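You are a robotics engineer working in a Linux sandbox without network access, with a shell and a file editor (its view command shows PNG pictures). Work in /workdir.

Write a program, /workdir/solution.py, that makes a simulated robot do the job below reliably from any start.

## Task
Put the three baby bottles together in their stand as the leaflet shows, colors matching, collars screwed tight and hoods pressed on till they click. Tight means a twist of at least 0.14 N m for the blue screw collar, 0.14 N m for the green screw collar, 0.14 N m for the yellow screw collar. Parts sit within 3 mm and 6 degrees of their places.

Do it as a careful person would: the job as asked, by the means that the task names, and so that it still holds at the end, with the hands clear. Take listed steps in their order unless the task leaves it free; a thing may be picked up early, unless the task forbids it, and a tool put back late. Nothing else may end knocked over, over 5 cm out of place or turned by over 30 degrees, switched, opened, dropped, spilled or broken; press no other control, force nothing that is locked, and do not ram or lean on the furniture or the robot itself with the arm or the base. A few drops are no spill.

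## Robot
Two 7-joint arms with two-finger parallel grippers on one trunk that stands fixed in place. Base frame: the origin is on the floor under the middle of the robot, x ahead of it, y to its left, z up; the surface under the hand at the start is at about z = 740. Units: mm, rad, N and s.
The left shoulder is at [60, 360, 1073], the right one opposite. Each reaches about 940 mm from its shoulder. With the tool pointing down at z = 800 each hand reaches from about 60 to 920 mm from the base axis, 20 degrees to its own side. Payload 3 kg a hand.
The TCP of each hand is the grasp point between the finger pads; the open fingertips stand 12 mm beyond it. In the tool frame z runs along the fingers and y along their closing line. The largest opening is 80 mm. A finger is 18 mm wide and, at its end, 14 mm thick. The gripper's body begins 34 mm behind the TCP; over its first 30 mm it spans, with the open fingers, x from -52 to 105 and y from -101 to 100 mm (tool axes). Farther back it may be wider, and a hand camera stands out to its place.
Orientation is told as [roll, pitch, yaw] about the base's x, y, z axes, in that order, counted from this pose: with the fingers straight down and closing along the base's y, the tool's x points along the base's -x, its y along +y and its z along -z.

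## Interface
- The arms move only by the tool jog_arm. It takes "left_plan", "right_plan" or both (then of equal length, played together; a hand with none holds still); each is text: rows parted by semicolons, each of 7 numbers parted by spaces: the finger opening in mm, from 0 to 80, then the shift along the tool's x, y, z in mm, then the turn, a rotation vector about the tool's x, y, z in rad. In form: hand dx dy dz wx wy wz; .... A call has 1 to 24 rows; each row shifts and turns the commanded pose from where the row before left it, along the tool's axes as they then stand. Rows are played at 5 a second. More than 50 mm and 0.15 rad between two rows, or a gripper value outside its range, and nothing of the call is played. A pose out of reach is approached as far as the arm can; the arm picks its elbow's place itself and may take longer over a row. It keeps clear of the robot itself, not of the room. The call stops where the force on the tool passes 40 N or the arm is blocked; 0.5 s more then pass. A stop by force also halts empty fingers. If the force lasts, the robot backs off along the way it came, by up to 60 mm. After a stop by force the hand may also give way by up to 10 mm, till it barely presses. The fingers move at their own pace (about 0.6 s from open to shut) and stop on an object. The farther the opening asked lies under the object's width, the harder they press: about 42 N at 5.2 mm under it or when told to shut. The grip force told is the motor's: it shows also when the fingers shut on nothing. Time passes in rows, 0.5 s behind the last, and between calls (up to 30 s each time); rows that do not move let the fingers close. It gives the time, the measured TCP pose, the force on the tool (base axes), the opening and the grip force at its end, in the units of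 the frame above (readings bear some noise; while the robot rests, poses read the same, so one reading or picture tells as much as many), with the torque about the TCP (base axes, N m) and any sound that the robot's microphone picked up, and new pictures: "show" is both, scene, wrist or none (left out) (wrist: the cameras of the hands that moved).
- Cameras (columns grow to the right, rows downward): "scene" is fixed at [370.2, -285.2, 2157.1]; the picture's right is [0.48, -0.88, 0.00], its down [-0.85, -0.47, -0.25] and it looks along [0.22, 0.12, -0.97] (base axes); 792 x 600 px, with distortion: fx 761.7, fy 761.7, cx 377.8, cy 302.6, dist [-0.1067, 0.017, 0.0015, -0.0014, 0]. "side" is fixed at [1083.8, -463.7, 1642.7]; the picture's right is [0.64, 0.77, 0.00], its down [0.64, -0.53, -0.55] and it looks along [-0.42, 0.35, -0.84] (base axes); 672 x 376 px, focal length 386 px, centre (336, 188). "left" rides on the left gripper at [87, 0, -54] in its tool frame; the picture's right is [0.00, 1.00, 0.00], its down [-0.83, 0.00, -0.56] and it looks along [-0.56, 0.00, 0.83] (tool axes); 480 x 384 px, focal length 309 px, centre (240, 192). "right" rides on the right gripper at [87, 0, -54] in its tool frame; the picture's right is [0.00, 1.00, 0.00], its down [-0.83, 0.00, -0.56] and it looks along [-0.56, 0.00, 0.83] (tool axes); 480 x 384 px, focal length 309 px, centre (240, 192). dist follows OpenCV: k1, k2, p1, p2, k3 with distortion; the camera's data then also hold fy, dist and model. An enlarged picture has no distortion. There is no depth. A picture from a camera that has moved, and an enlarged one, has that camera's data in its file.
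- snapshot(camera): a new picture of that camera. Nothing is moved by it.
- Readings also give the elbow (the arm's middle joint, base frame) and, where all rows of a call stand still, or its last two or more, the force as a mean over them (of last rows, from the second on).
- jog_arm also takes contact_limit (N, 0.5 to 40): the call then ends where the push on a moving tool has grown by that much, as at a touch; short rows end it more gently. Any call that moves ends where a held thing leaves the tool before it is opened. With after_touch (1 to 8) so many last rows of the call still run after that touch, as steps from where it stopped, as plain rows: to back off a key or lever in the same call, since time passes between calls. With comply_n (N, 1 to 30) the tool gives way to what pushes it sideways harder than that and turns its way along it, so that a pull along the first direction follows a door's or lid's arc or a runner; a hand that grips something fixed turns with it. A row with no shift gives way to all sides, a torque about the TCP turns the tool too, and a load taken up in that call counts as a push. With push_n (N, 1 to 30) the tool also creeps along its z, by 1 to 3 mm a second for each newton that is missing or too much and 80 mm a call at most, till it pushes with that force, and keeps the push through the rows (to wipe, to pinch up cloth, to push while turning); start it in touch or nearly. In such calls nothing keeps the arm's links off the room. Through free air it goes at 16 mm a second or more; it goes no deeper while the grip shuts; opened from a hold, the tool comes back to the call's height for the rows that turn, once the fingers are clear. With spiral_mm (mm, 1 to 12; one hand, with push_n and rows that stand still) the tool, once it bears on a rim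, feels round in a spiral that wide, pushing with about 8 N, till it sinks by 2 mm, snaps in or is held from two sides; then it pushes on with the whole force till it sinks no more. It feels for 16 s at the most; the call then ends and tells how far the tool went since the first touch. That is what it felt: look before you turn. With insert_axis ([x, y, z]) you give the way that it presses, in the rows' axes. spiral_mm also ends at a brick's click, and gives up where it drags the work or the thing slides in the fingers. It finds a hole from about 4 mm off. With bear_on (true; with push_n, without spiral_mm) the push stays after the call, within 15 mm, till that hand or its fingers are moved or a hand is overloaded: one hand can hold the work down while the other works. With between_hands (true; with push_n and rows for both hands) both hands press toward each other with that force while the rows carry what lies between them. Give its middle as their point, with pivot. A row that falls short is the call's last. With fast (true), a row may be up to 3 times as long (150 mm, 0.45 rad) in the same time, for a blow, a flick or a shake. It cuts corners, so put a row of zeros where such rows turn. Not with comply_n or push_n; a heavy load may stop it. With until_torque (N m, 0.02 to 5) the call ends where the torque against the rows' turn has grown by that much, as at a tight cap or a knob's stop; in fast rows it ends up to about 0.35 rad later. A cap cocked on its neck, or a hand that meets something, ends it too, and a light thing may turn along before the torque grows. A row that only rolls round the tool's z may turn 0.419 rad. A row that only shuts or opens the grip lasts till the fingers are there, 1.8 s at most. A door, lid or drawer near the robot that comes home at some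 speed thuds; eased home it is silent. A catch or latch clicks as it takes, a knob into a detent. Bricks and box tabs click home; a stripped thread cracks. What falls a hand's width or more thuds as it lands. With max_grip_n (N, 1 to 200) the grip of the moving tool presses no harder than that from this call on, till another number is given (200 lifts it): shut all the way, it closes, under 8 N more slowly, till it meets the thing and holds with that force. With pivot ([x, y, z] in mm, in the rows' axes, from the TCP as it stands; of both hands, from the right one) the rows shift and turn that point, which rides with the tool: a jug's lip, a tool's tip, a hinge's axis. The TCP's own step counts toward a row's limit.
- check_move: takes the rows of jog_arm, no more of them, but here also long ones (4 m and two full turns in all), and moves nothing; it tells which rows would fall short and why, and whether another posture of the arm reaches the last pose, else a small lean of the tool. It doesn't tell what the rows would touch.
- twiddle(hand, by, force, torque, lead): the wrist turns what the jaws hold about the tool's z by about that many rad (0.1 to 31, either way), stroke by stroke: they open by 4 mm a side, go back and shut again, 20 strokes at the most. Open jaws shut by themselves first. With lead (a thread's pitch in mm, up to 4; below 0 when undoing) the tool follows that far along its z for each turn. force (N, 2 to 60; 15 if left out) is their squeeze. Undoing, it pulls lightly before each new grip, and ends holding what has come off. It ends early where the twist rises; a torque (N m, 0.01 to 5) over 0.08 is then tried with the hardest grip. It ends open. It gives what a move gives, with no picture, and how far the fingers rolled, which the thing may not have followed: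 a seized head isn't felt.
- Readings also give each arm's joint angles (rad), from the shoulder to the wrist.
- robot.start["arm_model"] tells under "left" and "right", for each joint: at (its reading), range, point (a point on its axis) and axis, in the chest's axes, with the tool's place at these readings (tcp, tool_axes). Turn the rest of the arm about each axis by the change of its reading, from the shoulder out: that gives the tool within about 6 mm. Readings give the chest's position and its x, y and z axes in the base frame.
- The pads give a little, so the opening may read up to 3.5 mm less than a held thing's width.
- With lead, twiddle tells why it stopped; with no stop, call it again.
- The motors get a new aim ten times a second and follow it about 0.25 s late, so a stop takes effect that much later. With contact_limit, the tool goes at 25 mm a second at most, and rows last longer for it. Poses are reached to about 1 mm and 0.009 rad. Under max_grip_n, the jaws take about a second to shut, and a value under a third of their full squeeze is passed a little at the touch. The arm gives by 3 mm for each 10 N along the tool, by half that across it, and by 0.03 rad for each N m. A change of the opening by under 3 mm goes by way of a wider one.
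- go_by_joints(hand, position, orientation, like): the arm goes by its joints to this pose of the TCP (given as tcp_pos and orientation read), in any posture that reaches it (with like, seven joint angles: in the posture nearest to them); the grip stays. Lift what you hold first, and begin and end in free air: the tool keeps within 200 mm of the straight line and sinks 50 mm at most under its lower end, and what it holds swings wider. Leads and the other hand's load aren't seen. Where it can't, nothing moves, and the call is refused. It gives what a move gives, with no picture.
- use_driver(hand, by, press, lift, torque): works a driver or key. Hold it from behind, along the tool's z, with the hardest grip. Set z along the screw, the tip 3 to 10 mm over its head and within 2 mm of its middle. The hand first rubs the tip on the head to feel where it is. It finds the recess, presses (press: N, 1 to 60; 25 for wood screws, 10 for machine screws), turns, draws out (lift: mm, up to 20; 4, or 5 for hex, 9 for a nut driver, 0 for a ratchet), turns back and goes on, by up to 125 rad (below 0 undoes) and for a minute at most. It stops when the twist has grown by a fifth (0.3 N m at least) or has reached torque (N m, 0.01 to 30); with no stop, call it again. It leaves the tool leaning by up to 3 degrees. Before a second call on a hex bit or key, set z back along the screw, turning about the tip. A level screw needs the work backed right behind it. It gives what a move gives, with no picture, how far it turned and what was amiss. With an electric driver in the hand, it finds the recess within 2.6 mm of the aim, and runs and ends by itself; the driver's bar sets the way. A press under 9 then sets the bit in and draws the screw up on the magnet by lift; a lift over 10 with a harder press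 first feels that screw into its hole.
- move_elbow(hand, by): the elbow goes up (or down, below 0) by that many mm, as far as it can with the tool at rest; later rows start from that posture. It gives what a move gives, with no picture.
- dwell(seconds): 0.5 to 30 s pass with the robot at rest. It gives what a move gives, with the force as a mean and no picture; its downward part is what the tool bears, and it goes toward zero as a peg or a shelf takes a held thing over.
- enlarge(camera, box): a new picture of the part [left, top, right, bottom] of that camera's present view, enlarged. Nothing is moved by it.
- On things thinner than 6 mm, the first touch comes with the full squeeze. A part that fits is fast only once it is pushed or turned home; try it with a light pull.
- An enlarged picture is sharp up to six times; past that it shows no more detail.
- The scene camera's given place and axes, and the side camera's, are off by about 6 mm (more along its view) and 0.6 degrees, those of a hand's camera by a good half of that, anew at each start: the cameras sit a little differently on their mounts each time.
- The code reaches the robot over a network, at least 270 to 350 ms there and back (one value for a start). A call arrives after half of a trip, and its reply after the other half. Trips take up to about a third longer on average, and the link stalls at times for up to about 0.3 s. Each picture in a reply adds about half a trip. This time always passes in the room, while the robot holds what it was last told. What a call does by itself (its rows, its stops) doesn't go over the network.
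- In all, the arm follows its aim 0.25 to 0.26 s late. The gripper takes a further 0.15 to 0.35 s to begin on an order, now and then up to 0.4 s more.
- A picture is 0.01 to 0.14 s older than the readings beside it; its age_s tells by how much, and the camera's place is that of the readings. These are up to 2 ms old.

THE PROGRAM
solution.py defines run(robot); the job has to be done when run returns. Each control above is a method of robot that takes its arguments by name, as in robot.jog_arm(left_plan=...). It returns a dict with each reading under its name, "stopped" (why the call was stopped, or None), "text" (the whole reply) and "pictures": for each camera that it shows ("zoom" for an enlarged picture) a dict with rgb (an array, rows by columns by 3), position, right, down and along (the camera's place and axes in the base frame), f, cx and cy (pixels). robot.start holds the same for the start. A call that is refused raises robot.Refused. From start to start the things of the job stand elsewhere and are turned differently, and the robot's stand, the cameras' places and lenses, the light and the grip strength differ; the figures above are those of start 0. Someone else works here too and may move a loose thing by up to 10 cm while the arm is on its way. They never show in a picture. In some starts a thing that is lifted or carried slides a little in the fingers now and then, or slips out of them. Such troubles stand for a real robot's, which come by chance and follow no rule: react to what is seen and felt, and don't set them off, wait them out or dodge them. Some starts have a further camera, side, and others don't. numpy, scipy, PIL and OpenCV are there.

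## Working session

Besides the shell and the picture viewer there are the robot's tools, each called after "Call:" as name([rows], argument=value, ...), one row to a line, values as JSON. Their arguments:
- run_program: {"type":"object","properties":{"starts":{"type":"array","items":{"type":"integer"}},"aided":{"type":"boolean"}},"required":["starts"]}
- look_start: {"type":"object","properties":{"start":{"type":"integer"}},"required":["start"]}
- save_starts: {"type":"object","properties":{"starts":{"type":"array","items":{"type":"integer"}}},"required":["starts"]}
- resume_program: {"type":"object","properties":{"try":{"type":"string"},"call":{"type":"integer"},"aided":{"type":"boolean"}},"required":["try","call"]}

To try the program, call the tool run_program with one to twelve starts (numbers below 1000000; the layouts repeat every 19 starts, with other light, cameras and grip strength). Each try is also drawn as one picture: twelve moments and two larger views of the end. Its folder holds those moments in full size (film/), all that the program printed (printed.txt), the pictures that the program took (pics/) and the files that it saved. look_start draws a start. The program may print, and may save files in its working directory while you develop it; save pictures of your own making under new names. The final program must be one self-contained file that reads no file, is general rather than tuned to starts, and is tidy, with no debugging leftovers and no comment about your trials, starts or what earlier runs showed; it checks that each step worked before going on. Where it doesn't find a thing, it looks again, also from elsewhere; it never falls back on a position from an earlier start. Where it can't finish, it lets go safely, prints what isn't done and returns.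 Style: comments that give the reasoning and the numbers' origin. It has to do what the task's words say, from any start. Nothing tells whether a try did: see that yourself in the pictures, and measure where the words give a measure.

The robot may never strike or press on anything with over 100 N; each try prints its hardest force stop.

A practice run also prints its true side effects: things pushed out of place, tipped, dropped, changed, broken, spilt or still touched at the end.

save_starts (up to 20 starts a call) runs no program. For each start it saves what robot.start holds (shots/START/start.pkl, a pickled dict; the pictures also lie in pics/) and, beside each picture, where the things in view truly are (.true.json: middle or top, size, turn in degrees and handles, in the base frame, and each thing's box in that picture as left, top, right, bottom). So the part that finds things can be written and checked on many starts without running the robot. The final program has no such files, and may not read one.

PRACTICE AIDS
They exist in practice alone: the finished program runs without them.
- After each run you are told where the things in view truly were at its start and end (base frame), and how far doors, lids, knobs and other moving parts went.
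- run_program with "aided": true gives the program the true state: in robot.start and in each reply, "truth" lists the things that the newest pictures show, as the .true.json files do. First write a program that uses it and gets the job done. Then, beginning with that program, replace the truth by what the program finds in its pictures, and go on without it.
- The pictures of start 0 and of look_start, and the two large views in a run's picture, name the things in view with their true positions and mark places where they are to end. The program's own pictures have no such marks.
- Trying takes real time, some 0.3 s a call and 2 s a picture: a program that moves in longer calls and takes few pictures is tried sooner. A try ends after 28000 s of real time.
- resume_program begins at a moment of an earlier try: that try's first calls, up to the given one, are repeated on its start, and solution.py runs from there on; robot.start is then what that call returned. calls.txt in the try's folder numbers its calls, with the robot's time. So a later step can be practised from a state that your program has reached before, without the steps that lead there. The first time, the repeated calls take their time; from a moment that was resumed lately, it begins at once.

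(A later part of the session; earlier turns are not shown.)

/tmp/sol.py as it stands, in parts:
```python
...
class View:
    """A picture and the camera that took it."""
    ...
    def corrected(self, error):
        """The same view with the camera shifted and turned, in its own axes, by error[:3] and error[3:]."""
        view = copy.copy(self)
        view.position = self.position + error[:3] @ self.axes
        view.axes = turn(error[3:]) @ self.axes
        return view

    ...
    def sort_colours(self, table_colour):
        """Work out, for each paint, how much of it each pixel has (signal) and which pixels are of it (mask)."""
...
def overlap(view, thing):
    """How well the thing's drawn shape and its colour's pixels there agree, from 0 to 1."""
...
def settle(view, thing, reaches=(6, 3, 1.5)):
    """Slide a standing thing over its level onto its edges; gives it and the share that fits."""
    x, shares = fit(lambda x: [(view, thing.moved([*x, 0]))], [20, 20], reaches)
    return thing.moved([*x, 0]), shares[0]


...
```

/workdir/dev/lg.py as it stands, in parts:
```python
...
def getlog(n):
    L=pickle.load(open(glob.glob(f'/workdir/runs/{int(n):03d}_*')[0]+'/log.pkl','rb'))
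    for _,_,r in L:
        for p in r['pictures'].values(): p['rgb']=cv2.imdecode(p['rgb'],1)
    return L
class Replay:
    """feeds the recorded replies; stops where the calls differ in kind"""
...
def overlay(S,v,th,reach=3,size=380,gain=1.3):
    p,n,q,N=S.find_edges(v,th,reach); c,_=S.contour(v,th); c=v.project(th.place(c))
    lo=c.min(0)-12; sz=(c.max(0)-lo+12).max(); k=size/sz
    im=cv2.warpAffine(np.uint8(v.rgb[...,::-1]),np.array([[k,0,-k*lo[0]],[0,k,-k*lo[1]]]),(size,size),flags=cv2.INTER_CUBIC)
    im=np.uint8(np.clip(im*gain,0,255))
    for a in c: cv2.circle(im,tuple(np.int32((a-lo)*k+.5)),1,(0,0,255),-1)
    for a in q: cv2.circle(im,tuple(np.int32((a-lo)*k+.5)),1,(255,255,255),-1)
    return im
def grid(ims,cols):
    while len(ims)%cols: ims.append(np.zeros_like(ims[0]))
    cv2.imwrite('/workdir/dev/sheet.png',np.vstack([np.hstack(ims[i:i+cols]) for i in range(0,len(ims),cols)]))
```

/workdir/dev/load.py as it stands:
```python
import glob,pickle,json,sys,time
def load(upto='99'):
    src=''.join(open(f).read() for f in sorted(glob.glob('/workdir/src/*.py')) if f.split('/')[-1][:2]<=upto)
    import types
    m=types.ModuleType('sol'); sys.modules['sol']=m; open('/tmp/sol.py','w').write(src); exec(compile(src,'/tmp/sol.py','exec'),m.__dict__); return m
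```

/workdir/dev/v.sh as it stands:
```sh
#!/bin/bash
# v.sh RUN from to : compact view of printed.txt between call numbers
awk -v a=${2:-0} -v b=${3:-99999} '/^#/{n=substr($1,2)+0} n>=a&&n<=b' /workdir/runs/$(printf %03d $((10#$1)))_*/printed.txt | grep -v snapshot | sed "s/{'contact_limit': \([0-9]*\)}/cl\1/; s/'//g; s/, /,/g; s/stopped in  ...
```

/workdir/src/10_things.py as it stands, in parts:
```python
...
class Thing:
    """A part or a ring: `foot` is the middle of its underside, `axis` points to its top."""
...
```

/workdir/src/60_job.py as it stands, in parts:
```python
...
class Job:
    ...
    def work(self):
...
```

Call:
run_program(starts=[0,1,2,3,4,5,6,7], aided=true)

```text
start 0: the program ran to its end; ended at 24 s after 6 calls; force stops 0; side effects: none; picture: runs/018_start0/film.png
truly, at the start (base frame, mm): baby bottle stand middle [819.0, 38.0, 754.0], turned -87.0 degrees; blue baby bottle middle [684.0, 11.0, 794.0], turned 75.0 degrees; bottle nipple middle [771.0, 361.0, 761.0], turned 119.0 degrees; green baby bottle middle [649.0, -361.0, 794.0], turned 85.0 degrees; bottle nipple middle [617.0, -72.0, 761.0], turned -179.0 degrees; yellow baby bottle middle [846.0, -256.0, 794.0], turned 40.0 degrees; bottle nipple middle [715.0, -59.0, 761.0], turned -53.0 degrees; blue screw collar middle [845.0, -378.0, 748.0], turned 158.0 degrees; blue bottle hood middle [698.0, 362.0, 762.0], turned 64.0 degrees; green screw collar middle [610.0, -2.0, 748.0], turned 77.0 degrees; green bottle hood middle [849.0, -460.0, 762.0], turned -156.0 degrees; yellow screw collar middle [740.0, -291.0, 748.0], turned 5.0 degrees; yellow bottle hood middle [709.0, 195.0, 762.0], turned 107.0 degrees
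truly, at the end (base frame, mm): baby bottle stand middle [819.0, 38.0, 754.0], turned -87.0 degrees; blue baby bottle middle [684.0, 11.0, 794.0], turned 75.0 degrees; bottle nipple middle [771.0, 361.0, 761.0], turned 119.0 degrees; green baby bottle middle [649.0, -361.0, 794.0], turned 85.0 degrees; bottle nipple middle [617.0, -72.0, 761.0], turned -179.0 degrees; yellow baby bottle middle [846.0, -256.0, 794.0], turned 40.0 degrees; bottle nipple middle [715.0, -59.0, 761.0], turned -53.0 degrees; blue screw collar middle [845.0, -378.0, 748.0], turned 158.0 degrees; blue bottle hood middle [698.0, 362.0, 762.0], turned 64.0 degrees; green screw collar middle [610.0, -2.0, 748.0], turned 77.0 degrees; green bottle hood middle [849.0, -460.0, 762.0], turned -156.0 degrees; yellow screw collar middle [740.0, -291.0, 748.0], turned 5.0 degrees; yellow bottle hood middle [709.0, 195.0, 762.0], turned 107.0 degrees
wall 7159 7180
pic 2.2217788696289062
call 1.1286349296569824

start 1: the program ran to its end; ended at 24 s after 6 calls; force stops 0; side effects: none; picture: runs/018_start1/film.png
truly, at the start (base frame, mm): baby bottle stand middle [698.0, -123.0, 754.0], turned -89.0 degrees; blue baby bottle middle [588.0, -111.0, 794.0], turned -167.0 degrees; bottle nipple middle [601.0, 41.0, 761.0], turned 58.0 degrees; green baby bottle middle [811.0, -176.0, 794.0], turned -81.0 degrees; bottle nipple middle [778.0, -32.0, 761.0], turned -165.0 degrees; yellow baby bottle middle [734.0, -469.0, 794.0], turned 36.0 degrees; bottle nipple middle [611.0, -188.0, 761.0], turned 147.0 degrees; blue screw collar middle [593.0, -353.0, 748.0], turned 143.0 degrees; blue bottle hood middle [650.0, 347.0, 762.0], turned -50.0 degrees; green screw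 collar middle [811.0, 196.0, 748.0], turned 15.0 degrees; green bottle hood middle [581.0, -268.0, 762.0], turned 172.0 degrees; yellow screw collar middle [784.0, -351.0, 748.0], turned 96.0 degrees; yellow bottle hood middle [561.0, 162.0, 762.0], turned -49.0 degrees
truly, at the end (base frame, mm): baby bottle stand middle [698.0, -123.0, 754.0], turned -89.0 degrees; blue baby bottle middle [588.0, -111.0, 794.0], turned -167.0 degrees; bottle nipple middle [601.0, 41.0, 761.0], turned 58.0 degrees; green baby bottle middle [811.0, -176.0, 794.0], turned -81.0 degrees; bottle nipple middle [778.0, -32.0, 761.0], turned -165.0 degrees; yellow baby bottle middle [734.0, -469.0, 794.0], turned 36.0 degrees; bottle nipple middle [611.0, -188.0, 761.0], turned 147.0 degrees; blue screw collar middle [593.0, -353.0, 748.0], turned 143.0 degrees; blue bottle hood middle [650.0, 347.0, 762.0], turned -50.0 degrees; green screw collar middle [811.0, 196.0, 748.0], turned 15.0 degrees; green bottle hood middle [581.0, -268.0, 762.0], turned 172.0 degrees; yellow screw collar middle [784.0, -351.0, 748.0], turned 96.0 degrees; yellow bottle hood middle [561.0, 162.0, 762.0], turned -49.0 degrees
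wall 7160 7179
pic 2.3235130310058594
call 1.1468746662139893

start 2: the program ran to its end; ended at 24 s after 6 calls; force stops 0; side effects: none; picture: runs/018_start2/film.png
truly, at the start (base frame, mm): baby bottle stand middle [755.0, -34.0, 754.0], turned -94.0 degrees; blue baby bottle middle [760.0, 300.0, 794.0], turned -9.0 degrees; bottle nipple middle [685.0, 404.0, 761.0], turned -3.0 degrees; green baby bottle middle [813.0, -238.0, 794.0], turned -145.0 degrees; bottle nipple middle [601.0, 93.0, 761.0], turned -111.0 degrees; yellow baby bottle middle [759.0, -332.0, 794.0], turned -1.0 degrees; bottle nipple middle [854.0, -25.0, 761.0], turned -45.0 degrees; blue screw collar middle [659.0, -310.0, 748.0], turned -39.0 degrees; blue bottle hood middle [677.0, 313.0, 762.0], turned 156.0 degrees; green screw collar middle [614.0, 205.0, 748.0], turned -106.0 degrees; green bottle hood middle [619.0, -190.0, 762.0], turned -68.0 degrees; yellow screw collar middle [614.0, -83.0, 748.0], turned 81.0 degrees; yellow bottle hood middle [841.0, 171.0, 762.0], turned -7.0 degrees
truly, at the end (base frame, mm): baby bottle stand middle [755.0, -34.0, 754.0], turned -94.0 degrees; blue baby bottle middle [760.0, 300.0, 794.0], turned -9.0 degrees; bottle nipple middle [685.0, 404.0, 761.0], turned -3.0 degrees; green baby bottle middle [813.0, -238.0, 794.0], turned -145.0 degrees; bottle nipple middle [601.0, 93.0, 761.0], turned -111.0 degrees; yellow baby bottle middle [759.0, -332.0, 794.0], turned -1.0 degrees; bottle nipple middle [854.0, -25.0, 761.0], turned -45.0 degrees; blue screw collar middle [659.0, -310.0, 748.0], turned -39.0 degrees; blue bottle hood middle [677.0, 313.0, 762.0], turned 156.0 degrees; green screw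 collar middle [614.0, 205.0, 748.0], turned -106.0 degrees; green bottle hood middle [619.0, -190.0, 762.0], turned -68.0 degrees; yellow screw collar middle [614.0, -83.0, 748.0], turned 81.0 degrees; yellow bottle hood middle [841.0, 171.0, 762.0], turned -7.0 degrees
wall 7159 7180
pic 2.206273078918457
call 1.111957311630249

start 3: the program ran to its end; ended at 24 s after 6 calls; force stops 0; side effects: none; picture: runs/018_start3/film.png
truly, at the start (base frame, mm): baby bottle stand middle [707.0, -40.0, 754.0], turned -103.0 degrees; blue baby bottle middle [603.0, 140.0, 794.0], turned -56.0 degrees; bottle nipple middle [606.0, 322.0, 761.0], turned 21.0 degrees; green baby bottle middle [859.0, -379.0, 794.0], turned 58.0 degrees; bottle nipple middle [558.0, -255.0, 761.0], turned 164.0 degrees; yellow baby bottle middle [767.0, -239.0, 794.0], turned 143.0 degrees; bottle nipple middle [571.0, 32.0, 761.0], turned -174.0 degrees; blue screw collar middle [611.0, -490.0, 748.0], turned -70.0 degrees; blue bottle hood middle [718.0, 136.0, 762.0], turned 144.0 degrees; green screw collar middle [857.0, 211.0, 748.0], turned -177.0 degrees; green bottle hood middle [631.0, -349.0, 762.0], turned -10.0 degrees; yellow screw collar middle [587.0, -117.0, 748.0], turned -138.0 degrees; yellow bottle hood middle [745.0, 259.0, 762.0], turned -76.0 degrees; leaflet middle [938.0, -76.0, 873.0], turned -85.0 degrees
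truly, at the end (base frame, mm): baby bottle stand middle [707.0, -40.0, 754.0], turned -103.0 degrees; blue baby bottle middle [603.0, 140.0, 794.0], turned -56.0 degrees; bottle nipple middle [606.0, 322.0, 761.0], turned 21.0 degrees; green baby bottle middle [859.0, -379.0, 794.0], turned 58.0 degrees; bottle nipple middle [558.0, -255.0, 761.0], turned 164.0 degrees; yellow baby bottle middle [767.0, -239.0, 794.0], turned 143.0 degrees; bottle nipple middle [571.0, 32.0, 761.0], turned -174.0 degrees; blue screw collar middle [611.0, -490.0, 748.0], turned -70.0 degrees; blue bottle hood middle [718.0, 136.0, 762.0], turned 144.0 degrees; green screw collar middle [857.0, 211.0, 748.0], turned -177.0 degrees; green bottle hood middle [631.0, -349.0, 762.0], turned -10.0 degrees; yellow screw collar middle [587.0, -117.0, 748.0], turned -138.0 degrees; yellow bottle hood middle [745.0, 259.0, 762.0], turned -76.0 degrees; leaflet middle [938.0, -76.0, 873.0], turned -85.0 degrees
wall 7191 7209
pic 2.234386444091797
call 0.9386699199676514

start 4: the program ran to its end; ended at 24 s after 6 calls; force stops 0; side effects: none; picture: runs/018_start4/film.png
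truly, at the start (base frame, mm): baby bottle stand middle [747.0, -113.0, 754.0], turned -102.0 degrees; blue baby bottle middle [581.0, -158.0, 794.0], turned 122.0 degrees; bottle nipple middle [820.0, 51.0, 761.0], turned -91.0 degrees; green baby bottle middle [561.0, -338.0, 794.0], turned 91.0 degrees; bottle nipple middle [608.0, -406.0, 761.0], turned -88.0 degrees; yellow baby bottle middle [767.0, -561.0, 794.0], turned -106.0 degrees; bottle nipple middle [768.0, -331.0, 761.0], turned 116.0 degrees; blue screw collar middle [741.0, -398.0, 748.0], turned 86.0 degrees; blue bottle hood middle [577.0, 253.0, 762.0], turned 101.0 degrees; green screw collar middle [696.0, 175.0, 748.0], turned -161.0 degrees; green bottle hood middle [637.0, -554.0, 762.0], turned -147.0 degrees; yellow screw collar middle [582.0, -248.0, 748.0], turned 47.0 degrees; yellow bottle hood middle [684.0, 62.0, 762.0], turned 147.0 degrees
truly, at the end (base frame, mm): baby bottle stand middle [747.0, -113.0, 754.0], turned -102.0 degrees; blue baby bottle middle [581.0, -158.0, 794.0], turned 122.0 degrees; bottle nipple middle [820.0, 51.0, 761.0], turned -91.0 degrees; green baby bottle middle [561.0, -338.0, 794.0], turned 91.0 degrees; bottle nipple middle [608.0, -406.0, 761.0], turned -88.0 degrees; yellow baby bottle middle [767.0, -561.0, 794.0], turned -106.0 degrees; bottle nipple middle [768.0, -331.0, 761.0], turned 116.0 degrees; blue screw collar middle [741.0, -398.0, 748.0], turned 86.0 degrees; blue bottle hood middle [577.0, 253.0, 762.0], turned 101.0 degrees; green screw collar middle [696.0, 175.0, 748.0], turned -161.0 degrees; green bottle hood middle [637.0, -554.0, 762.0], turned -147.0 degrees; yellow screw collar middle [582.0, -248.0, 748.0], turned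 47.0 degrees; yellow bottle hood middle [684.0, 62.0, 762.0], turned 147.0 degrees
wall 7159 7179
pic 2.3258111476898193
call 1.0081632137298584

start 5: the program ran to its end; ended at 24 s after 6 calls; force stops 0; side effects: none; picture: runs/018_start5/film.png
truly, at the start (base frame, mm): baby bottle stand middle [815.0, -128.0, 754.0], turned 95.0 degrees; blue baby bottle middle [689.0, 171.0, 794.0], turned 19.0 degrees; bottle nipple middle [685.0, 242.0, 761.0], turned 58.0 degrees; green baby bottle middle [704.0, -55.0, 794.0], turned -110.0 degrees; bottle nipple middle [587.0, 23.0, 761.0], turned -38.0 degrees; yellow baby bottle middle [699.0, -382.0, 794.0], turned -122.0 degrees; bottle nipple middle [599.0, 224.0, 761.0], turned -148.0 degrees; blue screw collar middle [630.0, -275.0, 748.0], turned 148.0 degrees; blue bottle hood middle [730.0, 77.0, 762.0], turned -174.0 degrees; green screw collar middle [812.0, 172.0, 748.0], turned 90.0 degrees; green bottle hood middle [709.0, -494.0, 762.0], turned 99.0 degrees; yellow screw collar middle [644.0, -148.0, 748.0], turned -106.0 degrees; yellow bottle hood middle [701.0, 392.0, 762.0], turned 81.0 degrees
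truly, at the end (base frame, mm): baby bottle stand middle [815.0, -128.0, 754.0], turned 95.0 degrees; blue baby bottle middle [689.0, 171.0, 794.0], turned 19.0 degrees; bottle nipple middle [685.0, 242.0, 761.0], turned 58.0 degrees; green baby bottle middle [704.0, -55.0, 794.0], turned -110.0 degrees; bottle nipple middle [587.0, 23.0, 761.0], turned -38.0 degrees; yellow baby bottle middle [699.0, -382.0, 794.0], turned -122.0 degrees; bottle nipple middle [599.0, 224.0, 761.0], turned -148.0 degrees; blue screw collar middle [630.0, -275.0, 748.0], turned 148.0 degrees; blue bottle hood middle [730.0, 77.0, 762.0], turned -174.0 degrees; green screw collar middle [812.0, 172.0, 748.0], turned 90.0 degrees; green bottle hood middle [709.0, -494.0, 762.0], turned 99.0 degrees; yellow screw collar middle [644.0, -148.0, 748.0], turned -106.0 degrees; yellow bottle hood middle [701.0, 392.0, 762.0], turned 81.0 degrees
wall 7192 7210
pic 2.0408966541290283
call 0.8573086261749268

start 6: the program ran to its end; ended at 24 s after 6 calls; force stops 0; side effects: none; picture: runs/018_start6/film.png
truly, at the start (base frame, mm): baby bottle stand middle [791.0, -87.0, 754.0], turned 40.0 degrees; blue baby bottle middle [818.0, 79.0, 794.0], turned -77.0 degrees; bottle nipple middle [713.0, -244.0, 761.0], turned -127.0 degrees; green baby bottle middle [836.0, -382.0, 794.0], turned 177.0 degrees; bottle nipple middle [757.0, -413.0, 761.0], turned 174.0 degrees; yellow baby bottle middle [747.0, -339.0, 794.0], turned -71.0 degrees; bottle nipple middle [609.0, -238.0, 761.0], turned 135.0 degrees; blue screw collar middle [926.0, -485.0, 748.0], turned 58.0 degrees; blue bottle hood middle [642.0, 169.0, 762.0], turned 67.0 degrees; green screw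 collar middle [625.0, 37.0, 748.0], turned 97.0 degrees; green bottle hood middle [743.0, -495.0, 762.0], turned 69.0 degrees; yellow screw collar middle [580.0, -486.0, 748.0], turned 98.0 degrees; yellow bottle hood middle [706.0, 295.0, 762.0], turned -58.0 degrees
truly, at the end (base frame, mm): baby bottle stand middle [791.0, -87.0, 754.0], turned 40.0 degrees; blue baby bottle middle [818.0, 79.0, 794.0], turned -77.0 degrees; bottle nipple middle [713.0, -244.0, 761.0], turned -127.0 degrees; green baby bottle middle [836.0, -382.0, 794.0], turned 177.0 degrees; bottle nipple middle [757.0, -413.0, 761.0], turned 174.0 degrees; yellow baby bottle middle [747.0, -339.0, 794.0], turned -71.0 degrees; bottle nipple middle [609.0, -238.0, 761.0], turned 135.0 degrees; blue screw collar middle [926.0, -485.0, 748.0], turned 58.0 degrees; blue bottle hood middle [642.0, 169.0, 762.0], turned 67.0 degrees; green screw collar middle [625.0, 37.0, 748.0], turned 97.0 degrees; green bottle hood middle [743.0, -495.0, 762.0], turned 69.0 degrees; yellow screw collar middle [580.0, -486.0, 748.0], turned 98.0 degrees; yellow bottle hood middle [706.0, 295.0, 762.0], turned -58.0 degrees
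wall 7193 7212
pic 2.5009968280792236
call 0.9139370918273926

start 7: the program ran to its end; ended at 24 s after 6 calls; force stops 0; side effects: none; picture: runs/018_start7/film.png
truly, at the start (base frame, mm): baby bottle stand middle [726.0, -170.0, 754.0], turned -94.0 degrees; blue baby bottle middle [893.0, 163.0, 794.0], turned -121.0 degrees; bottle nipple middle [831.0, -179.0, 761.0], turned -107.0 degrees; green baby bottle middle [643.0, -420.0, 794.0], turned 10.0 degrees; bottle nipple middle [843.0, -291.0, 761.0], turned 90.0 degrees; yellow baby bottle middle [732.0, -346.0, 794.0], turned 153.0 degrees; bottle nipple middle [650.0, 39.0, 761.0], turned -36.0 degrees; blue screw collar middle [686.0, -524.0, 748.0], turned -166.0 degrees; blue bottle hood middle [696.0, 120.0, 762.0], turned -22.0 degrees; green screw collar middle [760.0, 20.0, 748.0], turned -6.0 degrees; green bottle hood middle [797.0, -496.0, 762.0], turned 88.0 degrees; yellow screw collar middle [827.0, -379.0, 748.0], turned -88.0 degrees; yellow bottle hood middle [711.0, 256.0, 762.0], turned 91.0 degrees
truly, at the end (base frame, mm): baby bottle stand middle [726.0, -170.0, 754.0], turned -94.0 degrees; blue baby bottle middle [893.0, 163.0, 794.0], turned -121.0 degrees; bottle nipple middle [831.0, -179.0, 761.0], turned -107.0 degrees; green baby bottle middle [643.0, -420.0, 794.0], turned 10.0 degrees; bottle nipple middle [843.0, -291.0, 761.0], turned 90.0 degrees; yellow baby bottle middle [732.0, -346.0, 794.0], turned 153.0 degrees; bottle nipple middle [650.0, 39.0, 761.0], turned -36.0 degrees; blue screw collar middle [686.0, -524.0, 748.0], turned -166.0 degrees; blue bottle hood middle [696.0, 120.0, 762.0], turned -22.0 degrees; green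 screw collar middle [760.0, 20.0, 748.0], turned -6.0 degrees; green bottle hood middle [797.0, -496.0, 762.0], turned 88.0 degrees; yellow screw collar middle [827.0, -379.0, 748.0], turned -88.0 degrees; yellow bottle hood middle [711.0, 256.0, 762.0], turned 91.0 degrees
wall 7193 7211
pic 2.0552616119384766
call 1.0912230014801025
```

```bash
cd /workdir; cp /tmp/keep.py solution.py; cat runs/0{18,19,2}*/printed.txt
```

```text
wall 7159 7180
pic 2.2217788696289062
call 1.1286349296569824
wall 7160 7179
pic 2.3235130310058594
call 1.1468746662139893
wall 7159 7180
pic 2.206273078918457
call 1.111957311630249
wall 7191 7209
pic 2.234386444091797
call 0.9386699199676514
wall 7159 7179
pic 2.3258111476898193
call 1.0081632137298584
wall 7192 7210
pic 2.0408966541290283
call 0.8573086261749268
wall 7193 7212
pic 2.5009968280792236
call 0.9139370918273926
wall 7193 7211
pic 2.0552616119384766
call 1.0912230014801025cat: 'runs/019*/printed.txt': No such file or directory
cat: 'runs/02*/printed.txt': No such file or directory
```

```bash
cd /workdir/dev; grep -n "grip \[" ../runs/017*/printed.txt | tail -14; ./v.sh 17 279 284; ./v.sh 17 452 456; cat > x4.py <<'EOF'
from lg import *
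S=load(); L=getlog(17); ims=[]
j=S.Job(Replay(L,40))
try: j.work()
except Exception as e: print(repr(e))
A={a.side:a for a in j.arms}
def view(n):
    (side,p),=L[n][2]['pictures'].items(); v=S.View(p); v.sort_colours(A[side].table_colour); return v.corrected(A[side].camera_error)
import re
snaps=[i for i,l in enumerate(L) if l[0]=='snapshot']; print(snaps[-16:])
for n,col,xy in ((470,'yellow',(779,226)),(446,'green',(683,-342)),(425,'blue',(579,376))):
    n=min(snaps,key=lambda i:abs(i-n))
    v=view(n); t=S.Thing('hood',col,np.array([*xy,740.])); s,sh=S.settle(v,t); print(n,s.foot,sh,S.overlap(v,s))
    ims.append(overlay(S,v,s,size=400))
    v2=S.copy.copy(v); v2.rgb=np.repeat(v.mask[col][...,None]*150.,3,2); ims.append(overlay(S,v2,s,size=400))
grid(ims[::2]+ims[1::2],3)
EOF
python3 x4.py
```

```text
247:      grip [-0.579, -0.022, 1.098, -0.003, 0.024] [0.71]
263:      grip [-0.588, -0.159, 0.955, -0.004, 0.022] [0.7]
292:      grip [1.939, 0.019, -0.96, -0.003, -0.008] [0.68]
298:      grip [0.47, -0.085, 0.357, -0.0, -0.07] [0.7]
333:      grip [0.783, 0.234, -0.711, -0.001, 0.003] [0.74]
339:      grip [-0.919, 0.181, 1.028, -0.001, -0.018] [0.89]
431:      grip [0.949, 0.04, -0.776, -0.001, 0.003] [0.89]
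437:      grip [-0.36, -0.199, 5.973, 0.002, -0.02] [0.98]
534:      grip [0.203, -0.013, -0.218, 0.001, 0.003] [0.38]
540:      grip [0.199, -0.345, 0.307, 0.005, -0.012] [0.88]
640:      grip [1.898, 0.059, -2.166, -0.001, -0.027] [0.73]
646:      grip [1.125, -0.282, -0.662, 0.002, 0.001] [0.8]
683:      grip [0.48, 0.01, -0.32, 0.001, -0.022] [0.7]
689:      grip [0.296, -0.14, 4.958, 0.001, 0.0] [0.72]
#279 t=538.0 grip/close_on l n=1 {max_grip_n: 25} p=[576.9,56.1,754.7] o=[0.0,-0.003,-0.573] F=[1.2,-0.2,0.2] Tz=-0.02 w=46.1
 held [-0.2 0.3 14.7] [1.4 0.6 0. ] 0.86
 grip [0.949,0.04,-0.776,-0.001,0.003] [0.89]
#281 t=540.0 move/pick l n=3 p=[577.6,55.7,774.5] o=[0.0,-0.002,-0.573] F=[0.1,-0.3,0.2] Tz=0.0 w=45.6 | green collar [577,56,762] t0
#282 t=543.4 move/go l n=12 p=[706.0,20.2,939.2] o=[0.004,-0.002,-0.827] F=[-0.5,0.2,-0.5] Tz=-0.01 w=45.6 | green collar [706,20,927] t0
 grip [-0.36,-0.199,5.973,0.002,-0.02] [0.98]
 bottle [-0.2 -0.2 0. ] 0.8421052631578947
#284 t=545.5 move/lower l n=3 p=[705.4,20.8,939.0] o=[0.0,0.016,-0.827] F=[-0.3,-0.1,0.4] Tz=-0.01 w=45.6
#452 t=894.9 grip/close_on r n=1 {max_grip_n: 25} p=[684.1,-342.9,766.5] o=[0.0,0.003,0.056] F=[0.2,0.1,-0.5] Tz=-0.02 w=47.4
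 held [ 0.8 0.5 26.5] [ 0.8 -0.7 0. ] 0.78
 grip [0.48,0.01,-0.32,0.001,-0.022] [0.7]
#454 t=896.9 move/pick r n=3 p=[683.5,-342.2,786.5] o=[0.0,0.003,0.054] F=[-0.5,0.4,0.6] Tz=-0.04 w=47.4 | green hood [682,-342,782] t0
#455 t=901.5 move/go r n=19 p=[707.1,20.9,946.4] o=[0.0,0.004,0.718] F=[-0.1,0.2,0.1] Tz=0.01 w=47.1 | green hood [706,20,937] t0
 grip [0.296,-0.14,4.958,0.001,0.0] [0.72]
 bottle [0.1 1.3 0. ] 0.7962962962962963
      held [-1.1  0.2 22.2] [ 1.3 -0.9  0. ] 0.7
      grip [2.08, 0.046, -1.053, -0.001, -0.009] [0.73]
      grip [-0.514, 0.111, 0.14, 0.0, -0.026] [0.69]
End(41)
[425, 431, 434, 445, 448, 453, 456, 467, 470, 472, 474, 476, 478, 480, 482, 484]
470 [779.12 225.98 740.  ] 0.49557522123893805 0.9260482007263123
445 [ 683. -342.  740.] 0.0 0.0Traceback (most recent call last):
  File "/workdir/dev/x4.py", line 14, in <module>
    ims.append(overlay(S,v,s,size=400))
               ~~~~~~~^^^^^^^^^^^^^^^^
  File "/workdir/dev/lg.py", line 24, in overlay
    lo=c.min(0)-12; sz=(c.max(0)-lo+12).max(); k=size/sz
       ~~~~~^^^
    return umr_minimum(a, axis, None, out, keepdims, initial, where)
ValueError: zero-size array to reduction operation minimum which has no identity
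```

View /workdir/dev/sheet.png

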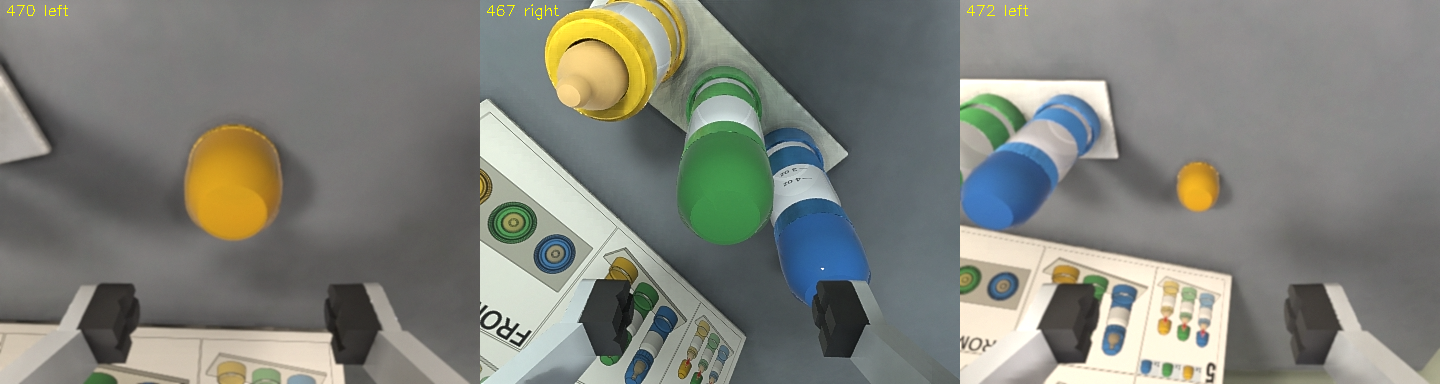

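```bash
cd /workdir/dev; sed -i 's/(446,/(448,/' x4.py; python3 x4.py | tail -3
```

```text
470 [779.12 225.98 740.  ] 0.49557522123893805 0.9260482007263123
448 [ 682.41 -341.83  740.  ] 0.7211538461538461 0.9425831034029694
425 [579.6  375.96 740.  ] 0.7064220183486238 0.9673407717340772
```

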